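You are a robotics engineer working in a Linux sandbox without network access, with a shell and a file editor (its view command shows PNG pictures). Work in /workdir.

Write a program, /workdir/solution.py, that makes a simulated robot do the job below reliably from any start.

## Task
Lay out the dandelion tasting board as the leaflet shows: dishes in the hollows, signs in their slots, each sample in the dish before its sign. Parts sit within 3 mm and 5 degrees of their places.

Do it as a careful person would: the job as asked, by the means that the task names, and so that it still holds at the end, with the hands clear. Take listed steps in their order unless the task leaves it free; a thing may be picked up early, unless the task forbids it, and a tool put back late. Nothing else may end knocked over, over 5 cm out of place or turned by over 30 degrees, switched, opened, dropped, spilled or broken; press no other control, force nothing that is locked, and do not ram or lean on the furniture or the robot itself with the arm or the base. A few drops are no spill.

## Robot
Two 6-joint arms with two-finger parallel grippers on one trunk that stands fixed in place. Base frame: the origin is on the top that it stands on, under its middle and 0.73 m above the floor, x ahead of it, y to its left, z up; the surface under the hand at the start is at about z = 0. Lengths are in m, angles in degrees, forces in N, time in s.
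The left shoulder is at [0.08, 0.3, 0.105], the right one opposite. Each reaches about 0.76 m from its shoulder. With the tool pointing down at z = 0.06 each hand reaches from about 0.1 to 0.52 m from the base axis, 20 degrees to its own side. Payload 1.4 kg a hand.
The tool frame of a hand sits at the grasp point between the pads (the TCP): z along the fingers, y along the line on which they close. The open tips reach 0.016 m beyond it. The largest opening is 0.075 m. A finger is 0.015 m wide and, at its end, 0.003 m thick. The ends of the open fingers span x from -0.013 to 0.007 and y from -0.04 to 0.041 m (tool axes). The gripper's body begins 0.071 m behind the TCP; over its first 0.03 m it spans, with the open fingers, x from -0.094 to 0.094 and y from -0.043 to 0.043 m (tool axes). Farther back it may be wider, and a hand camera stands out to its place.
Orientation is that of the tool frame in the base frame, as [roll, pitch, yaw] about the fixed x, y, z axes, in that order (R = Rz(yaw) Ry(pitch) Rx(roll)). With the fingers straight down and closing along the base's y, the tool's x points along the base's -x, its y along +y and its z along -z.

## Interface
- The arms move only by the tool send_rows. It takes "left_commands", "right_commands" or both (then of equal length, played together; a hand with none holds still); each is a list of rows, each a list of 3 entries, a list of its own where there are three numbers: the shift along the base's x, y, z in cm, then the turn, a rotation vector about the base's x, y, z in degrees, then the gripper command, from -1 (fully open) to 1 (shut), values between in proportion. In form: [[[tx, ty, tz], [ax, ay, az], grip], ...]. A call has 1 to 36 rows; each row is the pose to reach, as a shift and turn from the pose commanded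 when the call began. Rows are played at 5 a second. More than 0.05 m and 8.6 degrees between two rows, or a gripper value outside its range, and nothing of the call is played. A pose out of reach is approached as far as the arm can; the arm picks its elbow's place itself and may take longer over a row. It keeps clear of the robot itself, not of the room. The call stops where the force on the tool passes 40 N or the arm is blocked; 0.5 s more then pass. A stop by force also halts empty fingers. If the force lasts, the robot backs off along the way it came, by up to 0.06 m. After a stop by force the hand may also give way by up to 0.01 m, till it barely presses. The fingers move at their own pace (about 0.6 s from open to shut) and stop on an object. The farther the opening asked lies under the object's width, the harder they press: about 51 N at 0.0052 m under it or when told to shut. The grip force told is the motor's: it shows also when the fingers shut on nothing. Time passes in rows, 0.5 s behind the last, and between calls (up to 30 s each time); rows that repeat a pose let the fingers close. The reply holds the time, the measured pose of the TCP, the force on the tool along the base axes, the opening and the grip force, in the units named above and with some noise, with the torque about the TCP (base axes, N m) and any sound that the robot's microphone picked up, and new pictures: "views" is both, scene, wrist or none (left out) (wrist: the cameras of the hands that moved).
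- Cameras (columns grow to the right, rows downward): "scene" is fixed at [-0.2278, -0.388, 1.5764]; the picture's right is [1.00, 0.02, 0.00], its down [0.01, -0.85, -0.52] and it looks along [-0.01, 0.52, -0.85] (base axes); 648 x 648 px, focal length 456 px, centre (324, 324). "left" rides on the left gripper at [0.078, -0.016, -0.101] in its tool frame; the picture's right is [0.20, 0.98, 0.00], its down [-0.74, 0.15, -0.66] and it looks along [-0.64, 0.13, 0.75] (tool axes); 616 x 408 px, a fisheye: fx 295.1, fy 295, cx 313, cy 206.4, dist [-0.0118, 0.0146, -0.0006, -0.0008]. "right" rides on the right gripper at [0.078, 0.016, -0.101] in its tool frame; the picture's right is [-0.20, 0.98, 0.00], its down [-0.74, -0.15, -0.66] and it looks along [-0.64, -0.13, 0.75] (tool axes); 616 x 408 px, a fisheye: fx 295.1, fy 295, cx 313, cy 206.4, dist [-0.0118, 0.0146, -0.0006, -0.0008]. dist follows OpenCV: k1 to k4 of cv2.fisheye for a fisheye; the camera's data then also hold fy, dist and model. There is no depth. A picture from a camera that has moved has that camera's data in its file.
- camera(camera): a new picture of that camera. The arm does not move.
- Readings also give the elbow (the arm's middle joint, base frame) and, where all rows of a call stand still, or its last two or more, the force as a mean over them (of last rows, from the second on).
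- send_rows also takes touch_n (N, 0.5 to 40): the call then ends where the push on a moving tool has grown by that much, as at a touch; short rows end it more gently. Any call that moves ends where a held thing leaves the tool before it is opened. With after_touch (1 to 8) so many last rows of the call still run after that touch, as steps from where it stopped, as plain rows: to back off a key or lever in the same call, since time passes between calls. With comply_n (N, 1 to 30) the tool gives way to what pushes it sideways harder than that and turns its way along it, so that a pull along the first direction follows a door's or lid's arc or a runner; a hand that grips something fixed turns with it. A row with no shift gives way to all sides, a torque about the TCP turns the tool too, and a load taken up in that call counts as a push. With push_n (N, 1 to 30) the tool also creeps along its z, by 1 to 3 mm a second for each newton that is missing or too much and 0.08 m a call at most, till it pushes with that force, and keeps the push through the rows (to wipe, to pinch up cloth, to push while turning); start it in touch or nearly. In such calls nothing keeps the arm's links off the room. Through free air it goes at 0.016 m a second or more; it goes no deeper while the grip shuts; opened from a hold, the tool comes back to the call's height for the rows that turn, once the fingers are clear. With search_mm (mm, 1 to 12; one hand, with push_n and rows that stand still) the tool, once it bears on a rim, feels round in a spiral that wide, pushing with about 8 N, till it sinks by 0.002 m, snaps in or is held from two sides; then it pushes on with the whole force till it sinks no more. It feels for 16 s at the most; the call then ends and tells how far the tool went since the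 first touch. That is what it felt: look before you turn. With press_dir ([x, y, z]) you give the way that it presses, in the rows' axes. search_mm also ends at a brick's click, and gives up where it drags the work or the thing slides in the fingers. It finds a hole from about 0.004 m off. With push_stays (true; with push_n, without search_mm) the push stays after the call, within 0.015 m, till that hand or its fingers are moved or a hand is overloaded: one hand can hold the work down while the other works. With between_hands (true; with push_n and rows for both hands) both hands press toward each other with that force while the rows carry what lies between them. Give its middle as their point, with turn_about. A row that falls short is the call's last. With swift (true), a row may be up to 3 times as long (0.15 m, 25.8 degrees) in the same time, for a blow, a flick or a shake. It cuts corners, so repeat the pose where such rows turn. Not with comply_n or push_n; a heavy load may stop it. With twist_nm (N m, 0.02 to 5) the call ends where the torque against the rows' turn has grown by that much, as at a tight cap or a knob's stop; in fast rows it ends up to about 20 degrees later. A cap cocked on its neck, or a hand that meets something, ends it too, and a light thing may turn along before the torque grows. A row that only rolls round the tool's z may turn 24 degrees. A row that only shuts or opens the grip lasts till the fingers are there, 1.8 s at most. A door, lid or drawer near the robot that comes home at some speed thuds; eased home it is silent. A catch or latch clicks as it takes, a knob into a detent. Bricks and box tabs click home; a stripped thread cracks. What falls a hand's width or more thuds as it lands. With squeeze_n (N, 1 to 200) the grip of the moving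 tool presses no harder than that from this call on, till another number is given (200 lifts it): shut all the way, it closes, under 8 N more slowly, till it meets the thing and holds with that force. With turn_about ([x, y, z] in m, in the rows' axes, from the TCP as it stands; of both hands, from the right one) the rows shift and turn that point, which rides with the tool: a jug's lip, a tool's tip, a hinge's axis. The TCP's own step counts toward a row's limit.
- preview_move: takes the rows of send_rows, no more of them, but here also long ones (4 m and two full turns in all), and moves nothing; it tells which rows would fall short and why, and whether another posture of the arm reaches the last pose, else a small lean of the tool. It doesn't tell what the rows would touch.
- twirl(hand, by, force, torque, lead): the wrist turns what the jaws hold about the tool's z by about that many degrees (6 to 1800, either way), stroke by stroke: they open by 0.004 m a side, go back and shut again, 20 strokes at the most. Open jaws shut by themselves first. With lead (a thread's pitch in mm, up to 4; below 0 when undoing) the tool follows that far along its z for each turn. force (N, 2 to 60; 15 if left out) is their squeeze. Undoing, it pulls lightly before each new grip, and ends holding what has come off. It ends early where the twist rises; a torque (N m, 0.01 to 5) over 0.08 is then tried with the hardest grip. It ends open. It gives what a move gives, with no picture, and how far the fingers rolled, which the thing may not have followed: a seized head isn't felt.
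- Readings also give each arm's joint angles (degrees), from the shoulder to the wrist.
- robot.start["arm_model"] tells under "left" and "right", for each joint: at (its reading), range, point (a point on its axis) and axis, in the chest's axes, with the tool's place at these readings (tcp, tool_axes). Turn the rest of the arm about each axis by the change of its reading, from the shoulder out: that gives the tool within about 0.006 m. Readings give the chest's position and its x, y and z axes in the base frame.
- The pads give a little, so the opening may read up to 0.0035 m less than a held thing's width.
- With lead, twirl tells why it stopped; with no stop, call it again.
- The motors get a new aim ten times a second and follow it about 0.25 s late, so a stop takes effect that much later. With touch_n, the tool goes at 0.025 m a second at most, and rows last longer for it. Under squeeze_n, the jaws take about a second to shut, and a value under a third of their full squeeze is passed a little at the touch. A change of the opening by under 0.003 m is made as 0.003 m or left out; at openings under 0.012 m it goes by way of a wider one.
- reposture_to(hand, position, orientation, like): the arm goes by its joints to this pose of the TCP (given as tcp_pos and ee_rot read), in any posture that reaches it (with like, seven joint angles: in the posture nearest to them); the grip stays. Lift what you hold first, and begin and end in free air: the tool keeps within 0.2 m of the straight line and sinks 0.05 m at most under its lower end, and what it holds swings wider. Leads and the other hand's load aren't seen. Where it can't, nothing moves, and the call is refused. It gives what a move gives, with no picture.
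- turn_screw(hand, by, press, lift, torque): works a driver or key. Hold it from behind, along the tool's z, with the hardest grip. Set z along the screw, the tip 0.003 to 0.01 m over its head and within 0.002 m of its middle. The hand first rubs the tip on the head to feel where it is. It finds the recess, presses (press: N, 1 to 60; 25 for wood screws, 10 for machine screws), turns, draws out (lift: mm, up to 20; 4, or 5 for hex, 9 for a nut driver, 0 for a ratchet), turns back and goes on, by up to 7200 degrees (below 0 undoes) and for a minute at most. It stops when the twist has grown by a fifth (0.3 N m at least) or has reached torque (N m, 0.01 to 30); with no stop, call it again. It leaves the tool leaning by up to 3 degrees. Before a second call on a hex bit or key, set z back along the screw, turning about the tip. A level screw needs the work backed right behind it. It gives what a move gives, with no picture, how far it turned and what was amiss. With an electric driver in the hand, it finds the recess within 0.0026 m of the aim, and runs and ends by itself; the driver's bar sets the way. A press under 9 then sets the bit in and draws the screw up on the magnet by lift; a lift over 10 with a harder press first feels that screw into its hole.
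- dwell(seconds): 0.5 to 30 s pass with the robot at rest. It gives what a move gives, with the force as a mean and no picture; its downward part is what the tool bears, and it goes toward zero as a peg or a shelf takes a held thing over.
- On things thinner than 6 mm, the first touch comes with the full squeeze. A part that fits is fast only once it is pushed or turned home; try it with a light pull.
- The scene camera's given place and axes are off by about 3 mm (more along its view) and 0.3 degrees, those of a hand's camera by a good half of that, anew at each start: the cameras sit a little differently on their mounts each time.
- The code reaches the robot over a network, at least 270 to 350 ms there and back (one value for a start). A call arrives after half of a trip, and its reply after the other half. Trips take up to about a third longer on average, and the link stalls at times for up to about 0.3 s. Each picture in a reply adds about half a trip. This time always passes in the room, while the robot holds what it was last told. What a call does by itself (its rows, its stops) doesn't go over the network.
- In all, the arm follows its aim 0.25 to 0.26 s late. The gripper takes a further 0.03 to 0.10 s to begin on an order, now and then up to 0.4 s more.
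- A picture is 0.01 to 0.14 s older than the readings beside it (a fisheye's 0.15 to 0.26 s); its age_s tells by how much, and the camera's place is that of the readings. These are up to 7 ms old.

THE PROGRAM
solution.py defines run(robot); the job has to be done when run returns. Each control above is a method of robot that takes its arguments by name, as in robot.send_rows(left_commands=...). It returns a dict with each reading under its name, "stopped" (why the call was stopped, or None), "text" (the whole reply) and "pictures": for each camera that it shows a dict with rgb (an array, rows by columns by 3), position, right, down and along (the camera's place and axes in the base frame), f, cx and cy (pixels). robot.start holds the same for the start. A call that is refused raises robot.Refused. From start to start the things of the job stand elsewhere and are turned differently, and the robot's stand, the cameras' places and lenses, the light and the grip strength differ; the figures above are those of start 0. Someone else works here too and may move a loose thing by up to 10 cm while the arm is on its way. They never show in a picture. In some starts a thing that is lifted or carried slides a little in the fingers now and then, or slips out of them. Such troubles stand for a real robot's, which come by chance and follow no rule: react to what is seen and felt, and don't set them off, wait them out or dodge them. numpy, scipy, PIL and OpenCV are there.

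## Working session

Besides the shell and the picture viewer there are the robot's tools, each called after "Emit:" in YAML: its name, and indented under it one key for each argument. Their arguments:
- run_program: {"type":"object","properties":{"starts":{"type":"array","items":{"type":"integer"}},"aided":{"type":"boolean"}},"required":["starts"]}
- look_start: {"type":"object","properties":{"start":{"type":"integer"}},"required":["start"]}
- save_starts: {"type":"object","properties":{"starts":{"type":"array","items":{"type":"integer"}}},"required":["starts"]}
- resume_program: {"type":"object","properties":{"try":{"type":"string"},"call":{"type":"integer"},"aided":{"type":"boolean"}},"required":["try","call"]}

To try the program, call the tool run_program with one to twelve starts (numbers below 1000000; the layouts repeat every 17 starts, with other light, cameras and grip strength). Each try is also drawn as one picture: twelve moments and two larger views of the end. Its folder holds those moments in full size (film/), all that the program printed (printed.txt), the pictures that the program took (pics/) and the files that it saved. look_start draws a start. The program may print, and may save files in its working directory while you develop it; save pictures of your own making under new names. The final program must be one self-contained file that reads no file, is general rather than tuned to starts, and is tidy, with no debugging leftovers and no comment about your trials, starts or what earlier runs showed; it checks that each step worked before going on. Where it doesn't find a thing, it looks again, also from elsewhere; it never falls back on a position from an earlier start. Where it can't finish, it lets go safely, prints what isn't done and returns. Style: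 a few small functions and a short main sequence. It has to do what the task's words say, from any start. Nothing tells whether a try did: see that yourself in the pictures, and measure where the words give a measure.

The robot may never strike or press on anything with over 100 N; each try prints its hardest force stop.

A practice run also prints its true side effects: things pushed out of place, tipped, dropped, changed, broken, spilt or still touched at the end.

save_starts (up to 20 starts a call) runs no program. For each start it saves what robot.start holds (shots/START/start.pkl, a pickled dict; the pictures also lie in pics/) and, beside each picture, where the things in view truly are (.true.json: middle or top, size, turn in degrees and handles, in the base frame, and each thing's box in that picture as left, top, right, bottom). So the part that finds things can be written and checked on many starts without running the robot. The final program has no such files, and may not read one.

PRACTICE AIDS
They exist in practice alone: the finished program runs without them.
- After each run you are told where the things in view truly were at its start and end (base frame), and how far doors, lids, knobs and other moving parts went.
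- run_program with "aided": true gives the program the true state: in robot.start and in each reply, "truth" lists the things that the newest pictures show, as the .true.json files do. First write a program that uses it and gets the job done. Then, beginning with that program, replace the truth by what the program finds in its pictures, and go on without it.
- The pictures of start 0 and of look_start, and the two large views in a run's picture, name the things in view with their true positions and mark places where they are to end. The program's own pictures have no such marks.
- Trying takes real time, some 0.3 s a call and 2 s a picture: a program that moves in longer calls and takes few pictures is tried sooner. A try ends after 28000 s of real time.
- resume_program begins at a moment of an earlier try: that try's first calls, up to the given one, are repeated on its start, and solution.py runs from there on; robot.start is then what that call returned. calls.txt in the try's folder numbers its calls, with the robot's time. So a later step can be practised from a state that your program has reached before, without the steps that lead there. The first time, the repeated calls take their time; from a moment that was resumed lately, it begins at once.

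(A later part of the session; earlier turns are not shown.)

View /tmp/z.png

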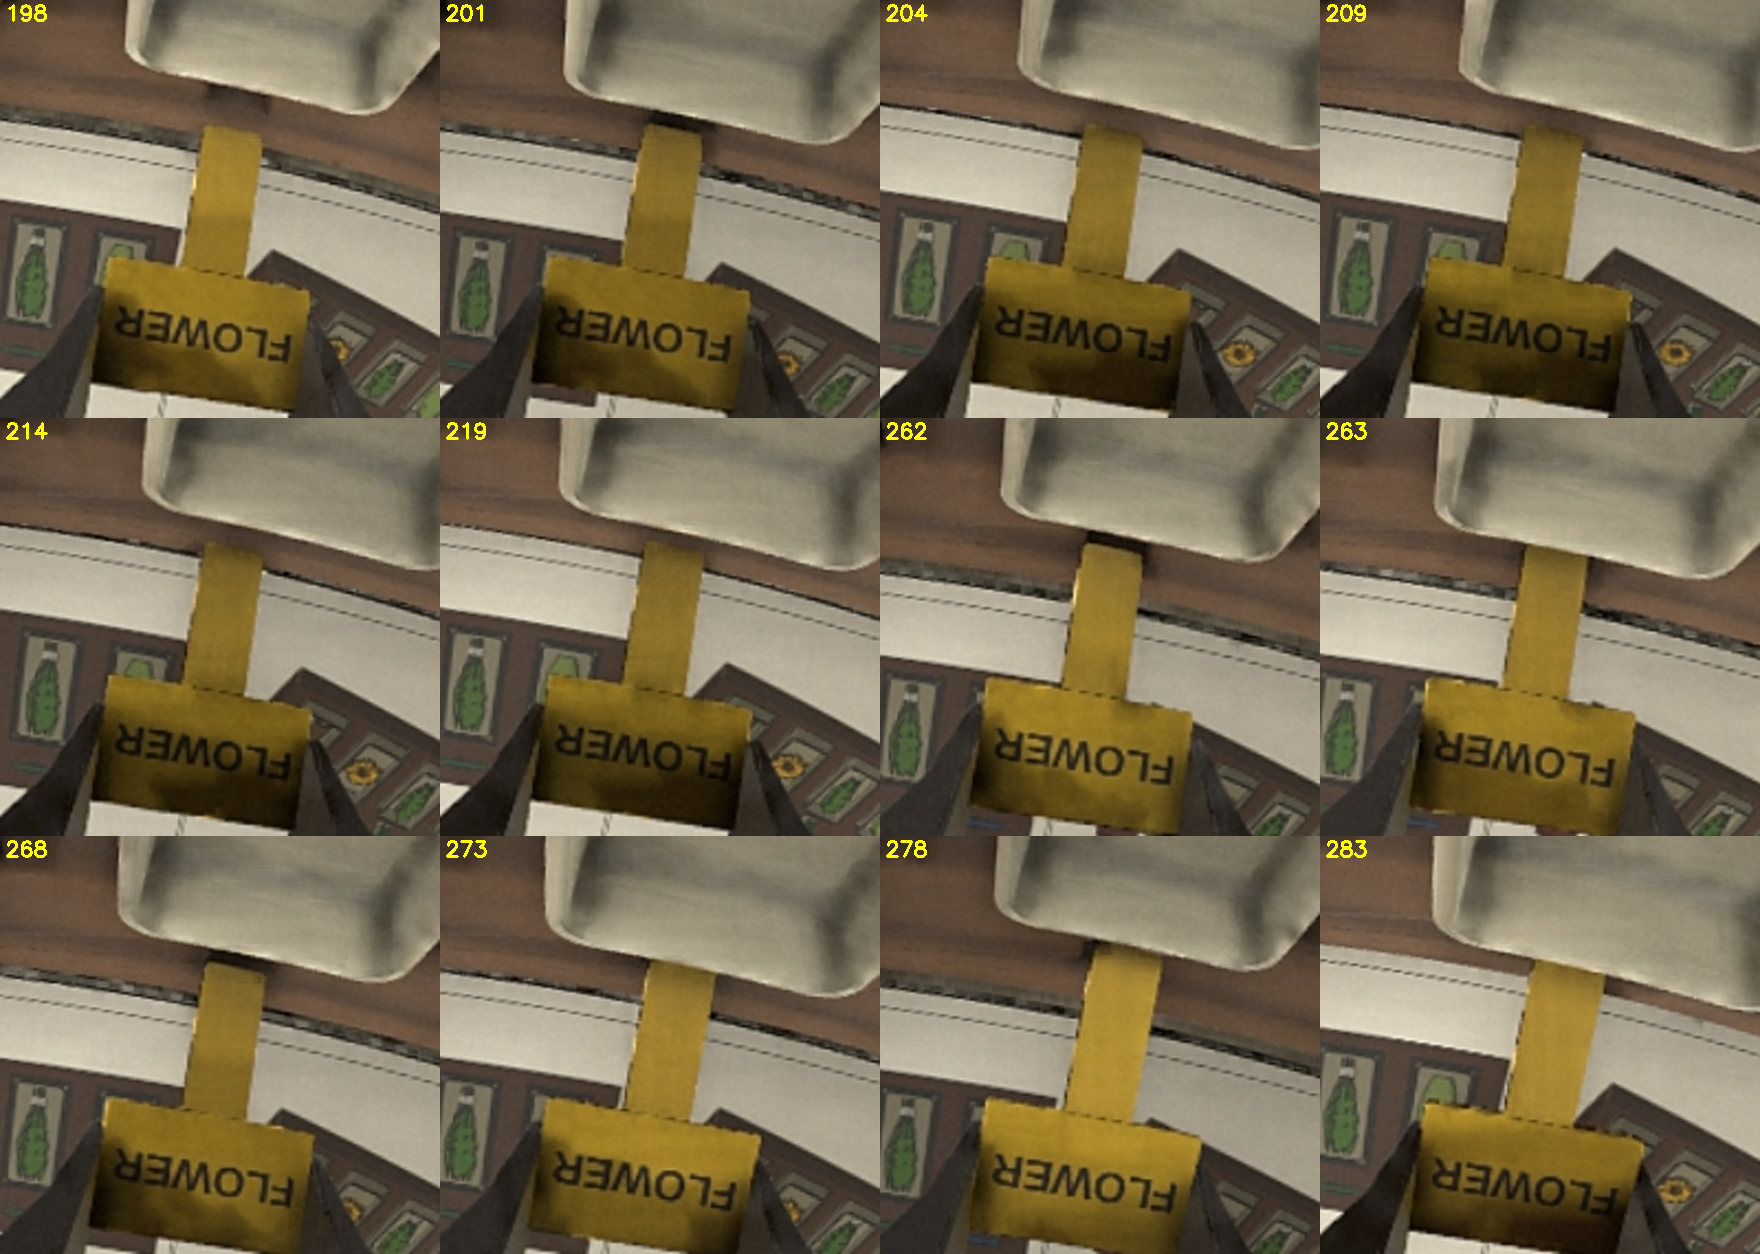

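Emit:
run_program:
  starts: [216,233]
  aided: true

```text
start 216: the program ran to its end; ended at 728 s after 212 calls; force stops 0; side effects: none; picture: runs/029_start216/film.png
truly, at the start (base frame, m): tasting board middle [0.385, 0.225, 0.013], turned -91.0 degrees; tasting dish middle [0.188, 0.427, 0.011], turned -53.0 degrees; lettuce sign middle [0.493, -0.112, 0.038], turned -70.0 degrees; lettuce heart middle [0.157, 0.04, 0.014], turned 19.0 degrees; tasting dish middle [0.302, 0.527, 0.011], turned -83.0 degrees; leaf sign middle [0.525, -0.036, 0.038], turned -70.0 degrees; dandelion leaf sprig middle [0.254, 0.285, 0.01], turned -94.0 degrees; tasting dish middle [0.415, 0.443, 0.011], turned -90.0 degrees; flower sign middle [0.545, -0.092, 0.038], turned -70.0 degrees; dandelion bloom middle [0.284, -0.001, 0.009], turned -57.0 degrees; tasting dish middle [0.449, 0.521, 0.011], turned -97.0 degrees; root sign middle [0.472, -0.055, 0.038], turned -70.0 degrees; root stick middle [0.214, 0.155, 0.01], turned 103.0 degrees; mill hopper middle [0.452, -0.355, 0.023], turned -90.0 degrees; spindle cap middle [0.377, -0.235, 0.009], turned -90.0 degrees; grounds drawer middle [0.298, -0.346, 0.024], turned -86.0 degrees
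truly, at the end (base frame, m): tasting board middle [0.386, 0.225, 0.013], turned -91.0 degrees; tasting dish middle [0.364, 0.105, 0.031], turned -91.0 degrees; lettuce sign middle [0.45, 0.343, 0.042], turned -91.0 degrees; lettuce heart middle [0.157, 0.04, 0.014], turned 19.0 degrees; tasting dish middle [0.366, 0.185, 0.031], turned -92.0 degrees; leaf sign middle [0.448, 0.263, 0.042], turned -92.0 degrees; dandelion leaf sprig middle [0.254, 0.285, 0.01], turned -94.0 degrees; tasting dish middle [0.368, 0.265, 0.031], turned -92.0 degrees; flower sign middle [0.445, 0.183, 0.042], turned -91.0 degrees; dandelion bloom middle [0.284, -0.001, 0.009], turned -57.0 degrees; tasting dish middle [0.37, 0.346, 0.031], turned -92.0 degrees; root sign middle [0.445, 0.103, 0.042], turned -92.0 degrees; root stick middle [0.214, 0.155, 0.01], turned 103.0 degrees; mill hopper middle [0.452, -0.355, 0.023], turned -90.0 degrees; spindle cap middle [0.377, -0.235, 0.009], turned -90.0 degrees; grounds drawer middle [0.298, -0.346, 0.024], turned -86.0 degrees
{}
[211] The board is laid out.
dis(-1.9,-0.4,z20,0d,t0) dis(-1.3,-0.3,z20,-1d,t0) dis(-0.7,-0.3,z20,-1d,t0) dis(-0.1,0.7,z20,-1d,t0) rooS(-0.5,-1.0,z10,-1d,t0) bloS(-1.9,-1.0,z10,0d,t3) sprS(-0.3,-0.9,z10,-1d,t0) letS(0.3,-0.9,z10,0d,t0) blo-- let-- roo-- spr--
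calls 211 pics 132 cpu 47

start 233: the program ran to its end; ended at 1670 s after 454 calls; force stops 0; side effects: none; picture: runs/029_start233/film.png
truly, at the start (base frame, m): tasting board middle [0.385, 0.225, 0.013], turned -91.0 degrees; tasting dish middle [0.188, 0.427, 0.011], turned -53.0 degrees; lettuce sign middle [0.493, -0.112, 0.038], turned -70.0 degrees; lettuce heart middle [0.157, 0.04, 0.014], turned 19.0 degrees; tasting dish middle [0.302, 0.527, 0.011], turned -83.0 degrees; leaf sign middle [0.525, -0.036, 0.038], turned -70.0 degrees; dandelion leaf sprig middle [0.254, 0.285, 0.01], turned -94.0 degrees; tasting dish middle [0.415, 0.443, 0.011], turned -90.0 degrees; flower sign middle [0.545, -0.092, 0.038], turned -70.0 degrees; tasting dish middle [0.449, 0.521, 0.011], turned -97.0 degrees; root sign middle [0.472, -0.055, 0.038], turned -70.0 degrees; root stick middle [0.214, 0.155, 0.01], turned 103.0 degrees; mill hopper middle [0.452, -0.355, 0.023], turned -90.0 degrees; spindle cap middle [0.377, -0.235, 0.009], turned -90.0 degrees; grounds drawer middle [0.298, -0.346, 0.024], turned -86.0 degrees; spacer collar middle [0.287, -0.235, 0.008], turned -90.0 degrees
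truly, at the end (base frame, m): tasting board middle [0.386, 0.225, 0.013], turned -91.0 degrees; tasting dish middle [0.364, 0.105, 0.031], turned -91.0 degrees; lettuce sign middle [0.45, 0.343, 0.042], turned -92.0 degrees; lettuce heart middle [0.157, 0.04, 0.014], turned 19.0 degrees; tasting dish middle [0.366, 0.185, 0.031], turned -91.0 degrees; leaf sign middle [0.45, 0.263, 0.042], turned -91.0 degrees; dandelion leaf sprig middle [0.254, 0.285, 0.01], turned -94.0 degrees; tasting dish middle [0.368, 0.265, 0.031], turned -92.0 degrees; flower sign middle [0.536, -0.079, 0.023], turned -19.0 degrees; dandelion bloom middle [0.284, -0.001, 0.009], turned -57.0 degrees; tasting dish middle [0.37, 0.346, 0.031], turned -92.0 degrees; root sign middle [0.445, 0.103, 0.042], turned -92.0 degrees; root stick middle [0.214, 0.155, 0.01], turned 103.0 degrees; mill hopper middle [0.452, -0.355, 0.023], turned -90.0 degrees; spindle cap middle [0.377, -0.235, 0.009], turned -90.0 degrees; grounds drawer middle [0.298, -0.346, 0.024], turned -86.0 degrees
{}
[193] Trying again: the bloom sign does not go in
[238] Trying again: no grasp takes the bloom sign to its place
[240] Trying again: no grasp takes the bloom sign to its place
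[242] Trying again: no grasp takes the bloom sign to its place
[244] Trying again: no grasp takes the bloom sign to its place
[246] Trying again: no grasp takes the bloom sign to its place
[248] Trying again: no grasp takes the bloom sign to its place
[266] Trying again: the place of the sprig sign is no longer where it was
[343] Trying again: the sprig sign does not go in
[442] Trying again: no grasp takes the bloom sign to its place
[444] Trying again: no grasp takes the bloom sign to its place
[446] Trying again: no grasp takes the bloom sign to its place
[448] Trying again: no grasp takes the bloom sign to its place
[453] Not in its place: bloom sign
dis(-1.9,-0.4,z20,0d,t0) dis(-1.3,-0.3,z20,0d,t0) dis(-0.7,-0.3,z20,-1d,t0) dis(-0.1,0.7,z20,-1d,t0) bloS-- rooS(-0.5,-1.0,z10,-1d,t0) sprS(1.7,-0.9,z10,0d,t3) letS(0.3,-0.9,z10,-1d,t0) blo-- let-- roo-- spr--
calls 453 pics 314 cpu 82
```

```bash
cd /workdir/dev; ./mk.sh final; md5sum ../solution.py; wc -l p?.py; awk 'length>120' ../solution.py | wc -l; cat mk.sh
```

```text
1441 ../solution.py
d0fdba3569b8f622d67db5fc4a7b8bec  ../solution.py
  265 p1.py
  391 p2.py
  217 p3.py
  298 p4.py
  270 p5.py
 1441 total
0
#!/bin/bash
# mk.sh final | mk.sh dev "extra python"
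cd /workdir/dev
if [ "$1" = final ]; then cat p1.py p2.py p3.py p4.py p5.py > ../solution.py
else cat p1.py p2.py p3.py p4.py p5.py dbg.py > ../solution.py; echo "$2" >> ../solution.py; fi
python3 -m py_compile ../solution.py && wc -l ../solution.py
```

```bash
cd /workdir/dev; cat p5.py
```

```text
# ---------------------------------------------------------------- moving things

NUDGES = [(0, 0), (1.5, 0), (-1.5, 0), (0, 1.5), (0, -1.5), (3, 0), (-3, 0)]  # mm, to feel for a hole
AIMED_AT, ACCEPTED = 2.0, 2.7  # mm that a sample may seem off its place: at first, and after some moves
PARKED = shift(BASE[0] + 0.2, BASE[1], 0.2) @ pointing(20)


def grasp_frame(bench, part):
    """The frame to grasp a part by: in a dish the fingers have room only along its walls."""
    dish = bench.dish_under(part, part.pose)
    local = inv(dish.pose) @ part.pose if dish else None
    if dish is None or part.name == 'bloom' or abs(local[0, 0]) < 0.9:
        return part.pose
    return dish.pose @ placed(local[0, 3], 0, local[2, 3] + 2.5 * MM, 180 * round(heading(local) / 180))


def take_hold(bench, part, grasp):
    """Close in on a part, looking again on the way down, and grip it."""
    arm, guess = bench.arm, part.pose

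    def look_again(picture):
        seen = bench.refit(part, picture, guess, 2)
        if seen.support < 0.45 or apart(seen.pose, guess)[0] > 0.012:
            raise Trouble(f'the {part.name} is no longer where it was')
        part.pose = seen.pose
        return grasp_frame(bench, part) @ grasp.tool

    arm.gap = grasp.gap
    part.tried.append(grasp.tilt)
    tool = look_again(bench.go(above(arm, grasp_frame(bench, part) @ grasp.tool, 0.06)))
    tool = look_again(arm.settle(shift(z=CLEAR) @ tool, 1))
    for learn, lag in ((0.6, 8), (0.3, 6), (0, 5)):
        tool = look_again(arm.settle(tool, learn))
        if arm.held_up() > lag * MM:
            raise Trouble(f'the fingers do not get down beside the {part.name}')
        if apart(arm.pose(), tool)[0] < 2 * MM:
            break
    arm.grip(0, part.kind.squeeze)
    picture = arm.look()
    if part in bench.samples:
        part.pose = fit([picture], part.shape, part.pose, (1.5, 8, 0.5, 0.5, 0.5, 10), bench.others(part)).pose
    bench.load, bench.grasp, bench.held = part, grasp, inv(arm.pose()) @ part.pose
    bench.source, bench.taken_at = part.pose, arm.pose()
    if not holds(bench):
        raise Trouble(f'the {part.name} is not between the fingers')
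    if part not in bench.samples:
        bench.held = squared(bench.held, 1)  # the pads square a part that has flat sides


def holds(bench):
    width = bench.grasp.width if bench.load else np.inf
    return bench.arm.gap == 0 and 0.6 * width - 2 * MM < bench.arm.opening() < width + 6 * MM


def sight_load(bench, picture):
    """The pose of the held part in the tool's frame, for it may slide in the fingers."""
    part, tool = bench.load, bench.arm.pose()
    if not holds(bench):
        raise Trouble(f'the {part.name} has left the fingers')

    def slid(down, pitch):
        held = shift(z=0.01 + down) @ turn(1, rad(pitch)) @ shift(z=-0.01) @ bench.held
        return fit([picture], part.shape, tool @ held, (2.5, 1.5, 2.5, 1, 2.5, 1.5), bench.others(part),
                   pivot=apply(inv(held), (0, 0, 0.01)))

    seen = slid(0, 0)
    if seen.support < 0.65:
        best = best_of(slid(down, pitch) for down in (0, 5 * MM) for pitch in (-30, -15, 0, 15, 30))
        if best.support > seen.support + 0.2:
            seen, bench.held = best, inv(tool) @ best.pose
    if seen.support < 0.45:
        raise Trouble(f'the {part.name} has shifted in the fingers')
    part.pose = centred(picture, part.shape, seen.pose) if part.name == 'bloom' else seen.pose
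    return inv(tool) @ part.pose


def rise(arm, height):
    """Go straight up out of whatever the hand is in, then on to a height above where it was."""
    start = arm.pose_at(arm.aim)
    if arm.reaches(shift(z=CLEAR) @ start):
        arm.slide(shift(z=CLEAR) @ start)
    arm.slide(above(arm, start, height), 0.02)


def carry_to(bench, goal):
    """Lift the held part and lower it to a goal, steering by what the camera sees."""
    arm, part = bench.arm, bench.load
    spin = inv(bench.board.pose @ part.place) @ goal
    home = norm(spin[:3, 3]) < 0.1 * MM
    spin = shift(*MM * np.array(SEEMS_HELD.get(part.name, (0, 0)))) @ spin

    def aim(picture):
        held = sight_load(bench, picture)
        return (bench.sight_place(part, picture) @ spin if home else goal) @ inv(held)

    def hover(tool, height, offset):
        for learn in (0.6, 0.5, 0.4, 0.4):
            tool = aim(arm.settle(offset @ shift(z=height) @ tool, learn))
            if arm.held_up() > 5 * MM:
                raise Trouble(f'something is in the way of the {part.name}')
            if norm((arm.pose() - offset @ tool)[:2, 3]) < 0.9 * MM:
                break
        return tool

    def sinks(nudge, tool):
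        offset = shift(*MM * np.array(nudge))
        tool = hover(tool, part.kind.depth + 3 * MM, offset)
        arm.settle(offset @ shift(z=-3 * MM) @ tool, 0)
        return (arm.pose() - tool)[2, 3] < 0.55 * part.kind.depth

    rise(arm, 0.08 if part in bench.signs else 0.065)
    tool = aim(bench.go(above(arm, goal @ inv(bench.held), 0.07 if part in bench.signs else 0.05)))
    tool = aim(arm.settle(shift(z=part.kind.depth + 0.01) @ tool, 1))
    if home and part in bench.samples:
        tool = hover(tool, part.kind.depth + 3 * MM, np.eye(4))
        hover(tool, (4 if part.name == 'lettuce' else 1) * MM, np.eye(4))
    elif not home and not bench.in_holder(part, goal):
        arm.settle(tool, 0)
    elif not any(sinks(nudge, tool) for nudge in NUDGES):
        raise Trouble(f'the {part.name} does not go in')
    part.pose = bench.board.pose @ part.place if home else goal


def let_go(bench):
    """Open the fingers a little and rise; where a dish's walls stop them, try again higher up."""
    arm, part = bench.arm, bench.load
    tight = part and bench.dish_under(part, part.pose)
    for _ in range(4 if part else 0):
        gap = min(arm.opening() + (3 if tight else 6) * MM, WIDEST)
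        arm.grip(gap)
        if not tight or arm.opening() > gap - 0.6 * MM:
            break
        arm.grip(0, part.kind.squeeze)
        arm.settle(shift(z=2.5 * MM) @ arm.pose_at(arm.aim), 0)
    bench.load = None
    rise(arm, 0.065)


def holder_goal(bench, signs, home):
    """The free pose, a few centimetres from home at most, in which the holder's signs are best reached."""
    holder = bench.holder
    wrists = [inv(holder.pose) @ shift(z=CLEAR) @ sign.pose @ grasps_of(sign)[0].tool @ shift(*-HAND) for sign in signs]

    def is_free(goal):
        ways = [apply(between(holder.pose, goal, share), footprint(HOLDER.corners)) for share in (0.5, 1)]
        return clearance(np.vstack(ways), [thing for thing in bench.others(holder) if thing not in signs]) > 8 * MM

    goals = [home @ placed(x, y, 0, yaw) for yaw in range(-20, 21, 5)
             for x, y, _ in grid(range(-36, 37, 6), range(-36, 37, 6), [0]) if np.hypot(x, y) < 0.037]
    goals.sort(key=lambda goal: max(norm((goal @ wrist)[:3, 3] - BASE) for wrist in wrists))
    return next(filter(is_free, goals), home)


def within_reach(arm, sign):
    return any(arm.reaches(shift(z=CLEAR) @ inward(sign.pose @ grasp.tool, -4 * MM))
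               for grasp in grasps_of(sign).values() if grasp.tilt < 35)


def draw_holder(bench, home):
    """If some sign is hard to reach, draw the holder a little closer by its nearest sign."""
    arm, holder = bench.arm, bench.holder
    signs = [sign for sign in bench.signs if bench.in_holder(sign, sign.pose)]
    if all(within_reach(arm, sign) for sign in signs):
        return True
    sign = min(signs, key=lambda sign: norm(sign.pose[:2, 3] - BASE[:2]))
    bench.find(sign)
    picks = usable(arm, sign.kind, sign.pose, grasps_of(sign), bench.obstacles(sign))
    if not picks:
        raise Trouble('the signs are out of reach')
    goal = holder_goal(bench, signs, home)
    take_hold(bench, sign, grasps_of(sign)[pairs(picks, picks)[0][1]])
    start = arm.pose()
    try:
        for _ in range(2):
            arm.settle(goal @ inv(holder.pose) @ start, 0, 0.004)
        arm.settle(level(arm.pose() @ inv(start)) @ start, 0)
    finally:
        bench.follow(holder, level(arm.pose() @ inv(start) @ holder.pose))
        sign.pose = arm.pose() @ bench.held
        let_go(bench)
    sign.tried.pop()
    return True


def move(bench, part):
    """Take a part to its place, or to a spot from which the next grasp can."""
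    start, place = grasp_frame(bench, part), bench.board.pose @ part.place
    if part in bench.samples and not bench.dish_under(part, place):
        raise Trouble(f'there is no dish for the {part.name}')
    grasp, frame, goal = plan(bench.arm, part, start, place, bench.obstacles(part))
    part.pose = part.pose @ inv(start) @ frame
    take_hold(bench, part, grasp)
    carry_to(bench, goal)
    let_go(bench)
    part.tried.pop()


def put_back(bench, by_sight):
    """Take the load back to where it came from."""
    arm, tool = bench.arm, bench.taken_at
    if by_sight:
        return carry_to(bench, bench.source)
    rise(arm, 0.065)
    bench.go(above(arm, tool, 0.06))
    arm.settle(shift(z=CLEAR) @ tool, 1)
    arm.settle(shift(z=2 * MM) @ tool, 0)
    bench.load.pose = bench.source


def recover(bench, trouble):
    """Put back what the hand still holds, and bring the hand up."""
    print('Trying again:', trouble)
    part = bench.load
    for by_sight in (True, False):
        with contextlib.suppress(Trouble):
            if holds(bench):
                put_back(bench, by_sight)
            break
    lost = part and not holds(bench)
    with contextlib.suppress(Trouble):
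        let_go(bench)
    if lost:
        part.pose = None


def attempt(bench, step, *args):
    """Take a step and give its result; after a trouble, recover and give None."""
    try:
        return step(*args)
    except Trouble as trouble:
        recover(bench, trouble)


def lay(bench, part, moves=7):
    """Move a part, at most so many times, until a look shows it in its place. Tells if it does."""
    for left in range(moves, -1, -1):
        dish = bench.dish_under(part, bench.board.pose @ part.place)
        if dish and bench.board_lost:
            lay(bench, dish, moves=4)
        done = attempt(bench, bench.in_place, part, AIMED_AT if left > 4 else ACCEPTED)
        if done or part.pose is None:
            return done
        if left and done is not None:
            attempt(bench, move, bench, part)
    return False


def lay_out(bench):
    """Lay the dishes, the signs and the samples, then look at each once more. Gives those not in place."""
    for dish in bench.dishes:
        lay(bench, dish)
    home = bench.holder.pose
    for _ in range(4):
        if attempt(bench, draw_holder, bench, home):
            break
    for part in bench.signs + bench.samples:
        lay(bench, part)
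    return [part for part in bench.parts if not lay(bench, part, moves=4)]


def run(robot):
    bench = Bench(Arm(robot))
    if not any(attempt(bench, bench.survey, twist) for twist in (0, 12, -6)):
        print('Nothing is laid out: the board or a sign is not to be found.')
        return
    undone = lay_out(bench)
    attempt(bench, bench.go, PARKED)
    print('Not in its place: ' + ', '.join(part.name for part in undone) if undone else 'The board is laid out.')
```

```bash
cd /workdir/dev; cat p4.py
```

```text
# ---------------------------------------------------------------- finding things

FINGERS = Shape('grey', [finger(side, WIDEST, FINGER[k:k + 2]) for side in (-1, 1) for k in (0, 1)],
                spacing=1.5 * MM)
MIDDLE, EVERYWHERE = (0.3, 0.3), 0.52
LIKELY, SURE = 0.55, 0.8  # shares of an outline that have to lie on edges
PLAY = np.array([1.0, 1.3]) * MM  # of a dish in its hollow

# How far from its middle (mm along and across the dish) a sample seems to the camera: held, and lying.
SEEMS_HELD = {'sprig': (0.9, 0.3), 'lettuce': (0.4, 0.5), 'root': (0.3, 0.1), 'bloom': (0.4, 0)}
SEEMS_LYING = {'sprig': (-0.4, -0.2), 'lettuce': (-0.8, -0.3), 'root': (0.1, 0.2), 'bloom': (-0.8, -0.3)}


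def overviews(arm, twist, tilt=6):
    """Tool poses that show the whole table, at a height at which nothing is in the way."""
    azimuths = np.arange(68, -80, -28) + twist
    near = [placed(*BASE[:2], 0, a) @ shift(0.16, 0, 0.13) @ pointing() for a in azimuths]
    far = [placed(*BASE[:2], 0, a) @ shift(0.3 + 0.005 * tilt, 0, 0.16) @ pointing(tilt) for a in azimuths[::-1]]
    return [view if arm.reaches(view) else above(arm, shift(z=-0.04) @ view, 0.04) for view in near + far]


def mount_error(arm, pictures):
    """How far the camera sits off its given place, told by where the open fingers show."""
    shifts = []
    for picture in map(copy.copy, pictures):
        picture.free = np.float32(np.indices(picture.free.shape)[0] < 262)
        tool = arm.pose_at(picture.joints)
        shifts.append(to_step(inv(tool) @ fit([picture], FINGERS, tool, (3, 3, 3, 0.05, 0.05, 0.05)).pose)[:3])
    return -np.median(shifts, axis=0)


def adjust(arm, sightings, board, mount):
    """Choose the arm's errors and the board's pose so that all sightings of the board agree."""
    spread = np.r_[rad([0.3, 0.8, 0.8, 3, 2.5, 2.5]), 0.002, 0.002, 0.005, rad([0.2, 0.7, 0.1]),
                   [0.4 * MM] * 3, rad([0.15] * 3), 0.05, 0.05, 0.2]
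    usual = np.r_[np.zeros(12), mount, np.zeros(6)]
    jitter = np.diag(np.r_[[0.5 * MM] * 3, rad([0.12] * 3)]**2)
    terms = [(picture, inv(inv(picture.camera()) @ seen.pose),
              np.linalg.cholesky(inv(inv(seen.information / 2) + jitter)).T) for picture, seen in sightings]

    def board_for(scaled):
        values = usual + spread * scaled
        arm.set_errors(values[:18])
        return board @ shift(*values[18:20]) @ turn(2, values[20])

    def misses(scaled):
        pose = board_for(scaled)
        return np.r_[scaled, np.ravel([weight @ to_step(seen @ inv(picture.camera()) @ pose)
                                       for picture, seen, weight in terms])]

    return board_for(least_squares(misses, np.zeros(21), loss='soft_l1', max_nfev=30).x)


def calibrate(arm, pictures):
    """Find the board and learn from it how the arm's readings err. Gives the board's pose."""
    def sightings(guesses, spread, reaches):
        fits = [(picture, fit([picture], BOARD, pose, spread, (), reaches)) for picture, pose in guesses]
        return [(picture, seen) for picture, seen in fits if seen.support > 0.8 and seen.count > 200]

    mount = mount_error(arm, pictures[:5])
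    rough = search(pictures, BOARD, 0, MIDDLE, EVERYWHERE)[0][1]
    guesses = [(picture, search([picture], BOARD, 0, rough[:2, 3], 0.05)[0][1]) for picture in pictures]
    seen = sightings(guesses, (15, 15, 10, 4, 4, 5), (18, 14, 10, 8, 5, 3, 2))
    if len(seen) < 2:
        raise Trouble('the board is not to be seen')
    board = adjust(arm, seen, rough, mount)
    for y, z, yaw, tilt in ((-0.05, 0.13, 80, 8), (0, 0.12, 40, 0), (0, 0.14, 0, 25), (0, 0.12, -40, 0),
                            (0.05, 0.13, -80, 8)):
        view = board @ placed(-0.07, y, z, yaw) @ pointing(tilt)
        if arm.reaches(view):
            pictures = pictures + [arm.swing(view)]
    return adjust(arm, sightings([(p, board) for p in pictures], (8, 8, 6, 2, 2, 3), (12, 8, 5, 3, 2)), board, mount)


def nearest(pictures, pose):
    """The pictures in the order of how closely they show a place."""
    def distance(picture):
        local = apply(inv(picture.camera()) @ pose, grid((-25, 25), (-25, 25), [25]))
        return norm(local[0]) / (read(picture.free, picture.pixels(local)[None]).mean() + 0.01)
    return sorted(pictures, key=distance)


def view_of(arm, pose):
    """A tool pose from which a place shows just beyond the fingertips."""
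    offset = pose[:2, 3] - BASE[:2]
    facing = placed(*BASE[:2], 0, np.degrees(np.arctan2(offset[1], offset[0])))
    views = [facing @ shift(np.clip(norm(offset) - 0.02, 0.13, 0.44), 0, 0.115) @ pointing(tilt)
             for tilt in range(0, 40, 4)]
    return next(filter(arm.reaches, views), views[-1])


def best_of(fits):
    return max(fits, key=lambda seen: seen.support)


def either_way(part, picture, pose, fit_from):
    """Fit a part from a rough pose; a long sample is tried both ways round and is greener at its tip."""
    def rating(seen):
        ends = apply(inv(picture.camera()) @ seen.pose, grid((-35, -32, 32, 35), [0], [11]))
        blue = read(picture.tint(), picture.pixels(ends)[None])[0, :, 1]
        return seen.support + 0.5 * (blue[:2].mean() - blue[2:].mean())

    ways = range(0, part.kind.period, 180)
    return max((fit_from(pose @ turn(2, rad(way)) @ shift(-part.shape.bulk)) for way in ways), key=rating)


class Bench:
    """The board, its parts in the leaflet's order, and the arm that looks after them."""

    def __init__(self, arm):
        self.arm = arm
        self.load = self.grasp = self.held = None  # the part in the hand, the grasp on it and its pose there
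        self.source = self.taken_at = None  # the poses of that part and of the tool when it was gripped
        self.board_lost = False
        self.board, self.holder = Thing('board', BOARD), Thing('holder', HOLDER)
        self.dishes = [Thing(f'dish for the {name}', DISH, None, KINDS['dish'], shift(HOLLOW_X, y, HOLLOW_FLOOR))
                       for name, y in ROWS.items()]
        self.signs = [Thing(f'{name} sign', SIGNS[name], None, KINDS['sign'], shift(SLOT_X, y, SLOT_FLOOR))
                      for name, y in ROWS.items()]
        self.samples = [Thing(name, shape, None, KINDS[name], shift(HOLLOW_X, ROWS[name], DISH_FLOOR))
                        for name, shape in SAMPLES.items()]
        self.parts = self.dishes + self.signs + self.samples

    def others(self, thing):
        return [t for t in self.parts + [self.board, self.holder] if t is not thing and t.pose is not None]

    def obstacles(self, part):
        """What the hand must not touch. Around a dish or a sample, the board ends at the floor of its hollows."""
        sunk = 0 if part in self.signs else BOARD_TOP - HOLLOW_FLOOR
        board = Thing('board', BOARD, shift(z=-sunk) @ self.board.pose)
        return [t for t in self.others(part) if t is not self.board] + [board] + ROBOT

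    def dish_under(self, part, pose):
        dishes = [dish for dish in self.dishes if dish.pose is not None and dish.covers(pose)]
        return dishes[0] if dishes and part in self.samples else None

    def go(self, goal):
        """Travel to a tool pose and take a picture there."""
        leaflet = Thing('leaflet', LEAFLET, self.board.pose)
        load = apply(self.held, self.load.shape.corners) if self.load else np.zeros((0, 3))
        return travel(self.arm, goal, self.others(self.load) + [leaflet] + ROBOT, load)

    def follow(self, base, pose):
        """Give the board or the holder a new pose; what stands on it goes along."""
        for part in self.parts:
            if part is not self.load and part.pose is not None and base.covers(part.pose):
                part.pose = pose @ inv(base.pose) @ part.pose
        base.pose = pose

    def survey(self, twist):
        """Calibrate the arm and find the board, the parts and the holder that the signs stand in."""
        pictures = [self.arm.swing(view) for view in overviews(self.arm, twist)]
        self.board.pose = calibrate(self.arm, pictures)
        for part in self.parts:
            part.pose = next((seen.pose for seen in self.level_fits(part, pictures)), None)
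        for sign in self.signs:
            if sign.pose is None:
                self.find(sign)
        poses = np.array([sign.pose for sign in self.signs])
        self.holder.pose = level(poses.mean(0))
        self.signs.sort(key=lambda sign: apply(inv(self.holder.pose), sign.pose[:3, 3])[0])
        return True

    def sweep(self, twist):
        """Look over the whole table again, also for a board that has been moved."""
        self.arm.gap = WIDEST
        pictures = [self.go(view) for view in overviews(self.arm, twist, 16)]
        rough = search(pictures, BOARD, 0, self.board.pose[:2, 3], 0.13)[0][1]
        seen = max((fit([picture], BOARD, rough, (15, 15, 1, 0.3, 0.3, 5), (), (18, 12, 8, 5, 3, 2))
                    for picture in pictures), key=lambda seen: seen.count)
        if seen.support > 0.5:
            self.follow(self.board, level(seen.pose))
            self.board_lost = False
        return pictures

    def sight_place(self, part, picture):
        """A part's place as it appears from here, which takes up what the calibration misses.

        That of a sample is told by its dish, and lies halfway between the middles of dish and hollow.
        """
        def sight(thing, reaches):
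            return fit([picture], thing.shape, thing.pose, (4, 4, 1, 0.3, 0.3, 1), self.others(thing), reaches)

        seen = sight(self.board, (12, 8, 5, 3, 2))
        if seen.support > 0.55:
            self.follow(self.board, level(seen.pose))
        dish = self.dish_under(part, self.board.pose @ part.place)
        seen = sight(dish, (6, 4, 3, 2)) if dish else seen
        if seen.support <= (0.8 if dish else 0.55):
            self.board_lost = True
            raise Trouble(f'the place of the {part.name} is no longer where it was')
        if not dish:
            return seen.pose @ part.place
        hollow = seen.pose @ inv(dish.pose) @ self.board.pose @ part.place
        return between(hollow, seen.pose @ shift(z=DISH_FLOOR - HOLLOW_FLOOR), 0.5)

    def rough_poses(self, part, pictures, pattern, height, centre, radius):
        """Matches of a search pattern, apart from those that are taken by a twin of the part."""
        twins = [t.pose for t in self.others(part) if t.shape is part.shape]
        return [(score, pose) for score, pose in search(pictures, pattern, height, centre, radius, 6)
                if score > (0.17 if pattern is DISH else 0.45)
                and all(norm((pose - twin)[:2, 3]) > 0.035 for twin in twins)]

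    def level_fits(self, part, pictures, centre=MIDDLE, radius=EVERYWHERE):
        """Fits of a part that rests level on the table or on the board, the likeliest first."""
        def level_fit(picture, pose):
            return either_way(part, picture, pose,
                              lambda start: self.refit(part, picture, start, 10, (16, 12, 8, 5, 3, 2)))

        rated = []
        for height, on_board in ((part.kind.rest, False), (part.place[2, 3], True)):
            if not on_board or norm(self.board.pose[:2, 3] - centre) < radius + 0.19:
                for score, pose in self.rough_poses(part, pictures, part.shape, height, centre, radius):
                    if self.board.covers(pose) == on_board:
                        seen = best_of(level_fit(picture, pose) for picture in nearest(pictures, pose)[:2])
                        rated.append((score + seen.support, seen))
        return [seen for _, seen in sorted(rated, key=lambda r: -r[0]) if seen.support > LIKELY]

    def askew_fits(self, part, pictures):
        """Fits of a part that has fallen over or lies on an edge, the likeliest first."""
        shape, topple, fits = part.shape, part.kind.topple, []
        patch = Shape(shape.colour, [shape.corners], ring(4, 4, 50), ring(45, 45, 50, 44))
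        pattern = patch if part in self.signs else shape
        for _, pose in self.rough_poses(part, pictures, pattern, 0.025 - shape.middle[2], MIDDLE, EVERYWHERE)[:3]:
            views = nearest(pictures, pose)[:3]
            fits.append(either_way(part, views[0], pose, lambda start: fit(
                views, shape, tumble(views, shape, start, topple), (8, 8, 8, *np.minimum(topple, 15)),
                self.others(part), (12, 12, 8, 8, 5, 3, 2), shape.middle)))
        return sorted((seen for seen in fits if askew(part, seen.pose)), key=lambda seen: -seen.support)

    def whereabouts(self, part, twist):
        """Poses that a lost part may have, after a look over the whole table; askew ones only if they fit better."""
        pictures = self.sweep(twist)
        fits = self.level_fits(part, pictures)
        least = max([LIKELY] + [seen.support for seen in fits])
        return [seen.pose for seen in [seen for seen in self.askew_fits(part, pictures) if seen.support > least] + fits]

    def refit(self, part, picture, pose, yaw=10, reaches=(12, 8, 5, 3, 2)):
        """Fit a resting part. One picture tells too little about the height of a sample or of a fallen sign."""
        spread = (8, 8, 0.5, 0.5, 0.5, yaw) if part in self.samples else (8, 8, 2, 1.5, 1.5, yaw)
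        if fallen_sign(part, pose):
            spread = (0.5, 0.5, 0.5, 1.5, 1.5, 1.5)
        seen = fit([picture], part.shape, pose, spread, self.others(part), reaches)
        return seen._replace(pose=flattened(part, seen.pose))

    def spot(self, part, picture, guess, least):
        """The part's pose if this picture shows it near the guess, with at least this support."""
        seen = self.refit(part, picture, guess)
        fits = [seen] if seen.support > least else self.level_fits(part, [picture], guess[:2, 3], 0.07)
        return next((seen.pose for seen in fits if seen.support > least), None)

    def find(self, part):
        """Look for a part where it was last seen, else all over the table. Gives the picture."""
        if self.board_lost:
            self.sweep(0)
        before = part.pose
        guesses = [] if before is None else [before]
        for least, twist in ((SURE, 0), (0.62, 12), (LIKELY, None)):
            for guess in guesses[:4]:
                self.arm.gap = WIDEST
                picture = self.go(view_of(self.arm, guess @ shift(z=part.shape.middle[2])))
                pose = self.spot(part, picture, guess, least)
                if pose is not None:
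                    if self.in_holder(part, before) and not askew(part, pose):
                        self.follow(self.holder, level(pose @ inv(before) @ self.holder.pose))
                    part.pose = pose
                    return picture
            part.pose = None
            if twist is not None:
                guesses = self.whereabouts(part, twist)
        raise Trouble(f'the {part.name} is not to be seen')

    def in_holder(self, part, pose):
        known = pose is not None and self.holder.pose is not None
        return part in self.signs and known and pose[2, 2] > 0.95 and self.holder.covers(pose)

    def in_place(self, part, tolerance):
        """Find a part and tell whether it is in its place."""
        picture = self.find(part)
        pose = part.pose
        if apart(pose, self.board.pose @ part.place)[0] > 0.012 or askew(part, pose):
            return False
        place = self.sight_place(part, picture)
        part.pose = pose
        local = min((inv(place) @ pose @ turn(2, rad(angle)) for angle in range(0, 360, part.kind.period)),
                    key=lambda local: abs(heading(local)))
        if part in self.samples:
            off = norm(local[:2, 3] / MM - SEEMS_LYING[part.name])
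            return off < tolerance and (abs(heading(local)) < 1.8 * tolerance or part.name == 'bloom')
        corners = part.shape.corners
        moved = (apply(local, corners) - corners) / MM
        if norm(moved.mean(0)[:2]) > 5 or abs(heading(local)) > 5 or moved[:, 2].max() > 4:
            return False
        seat = np.clip(local[:2, 3], -PLAY, PLAY) if part in self.dishes else (0, 0)
        part.pose = self.board.pose @ part.place @ shift(*seat)
        return True
```

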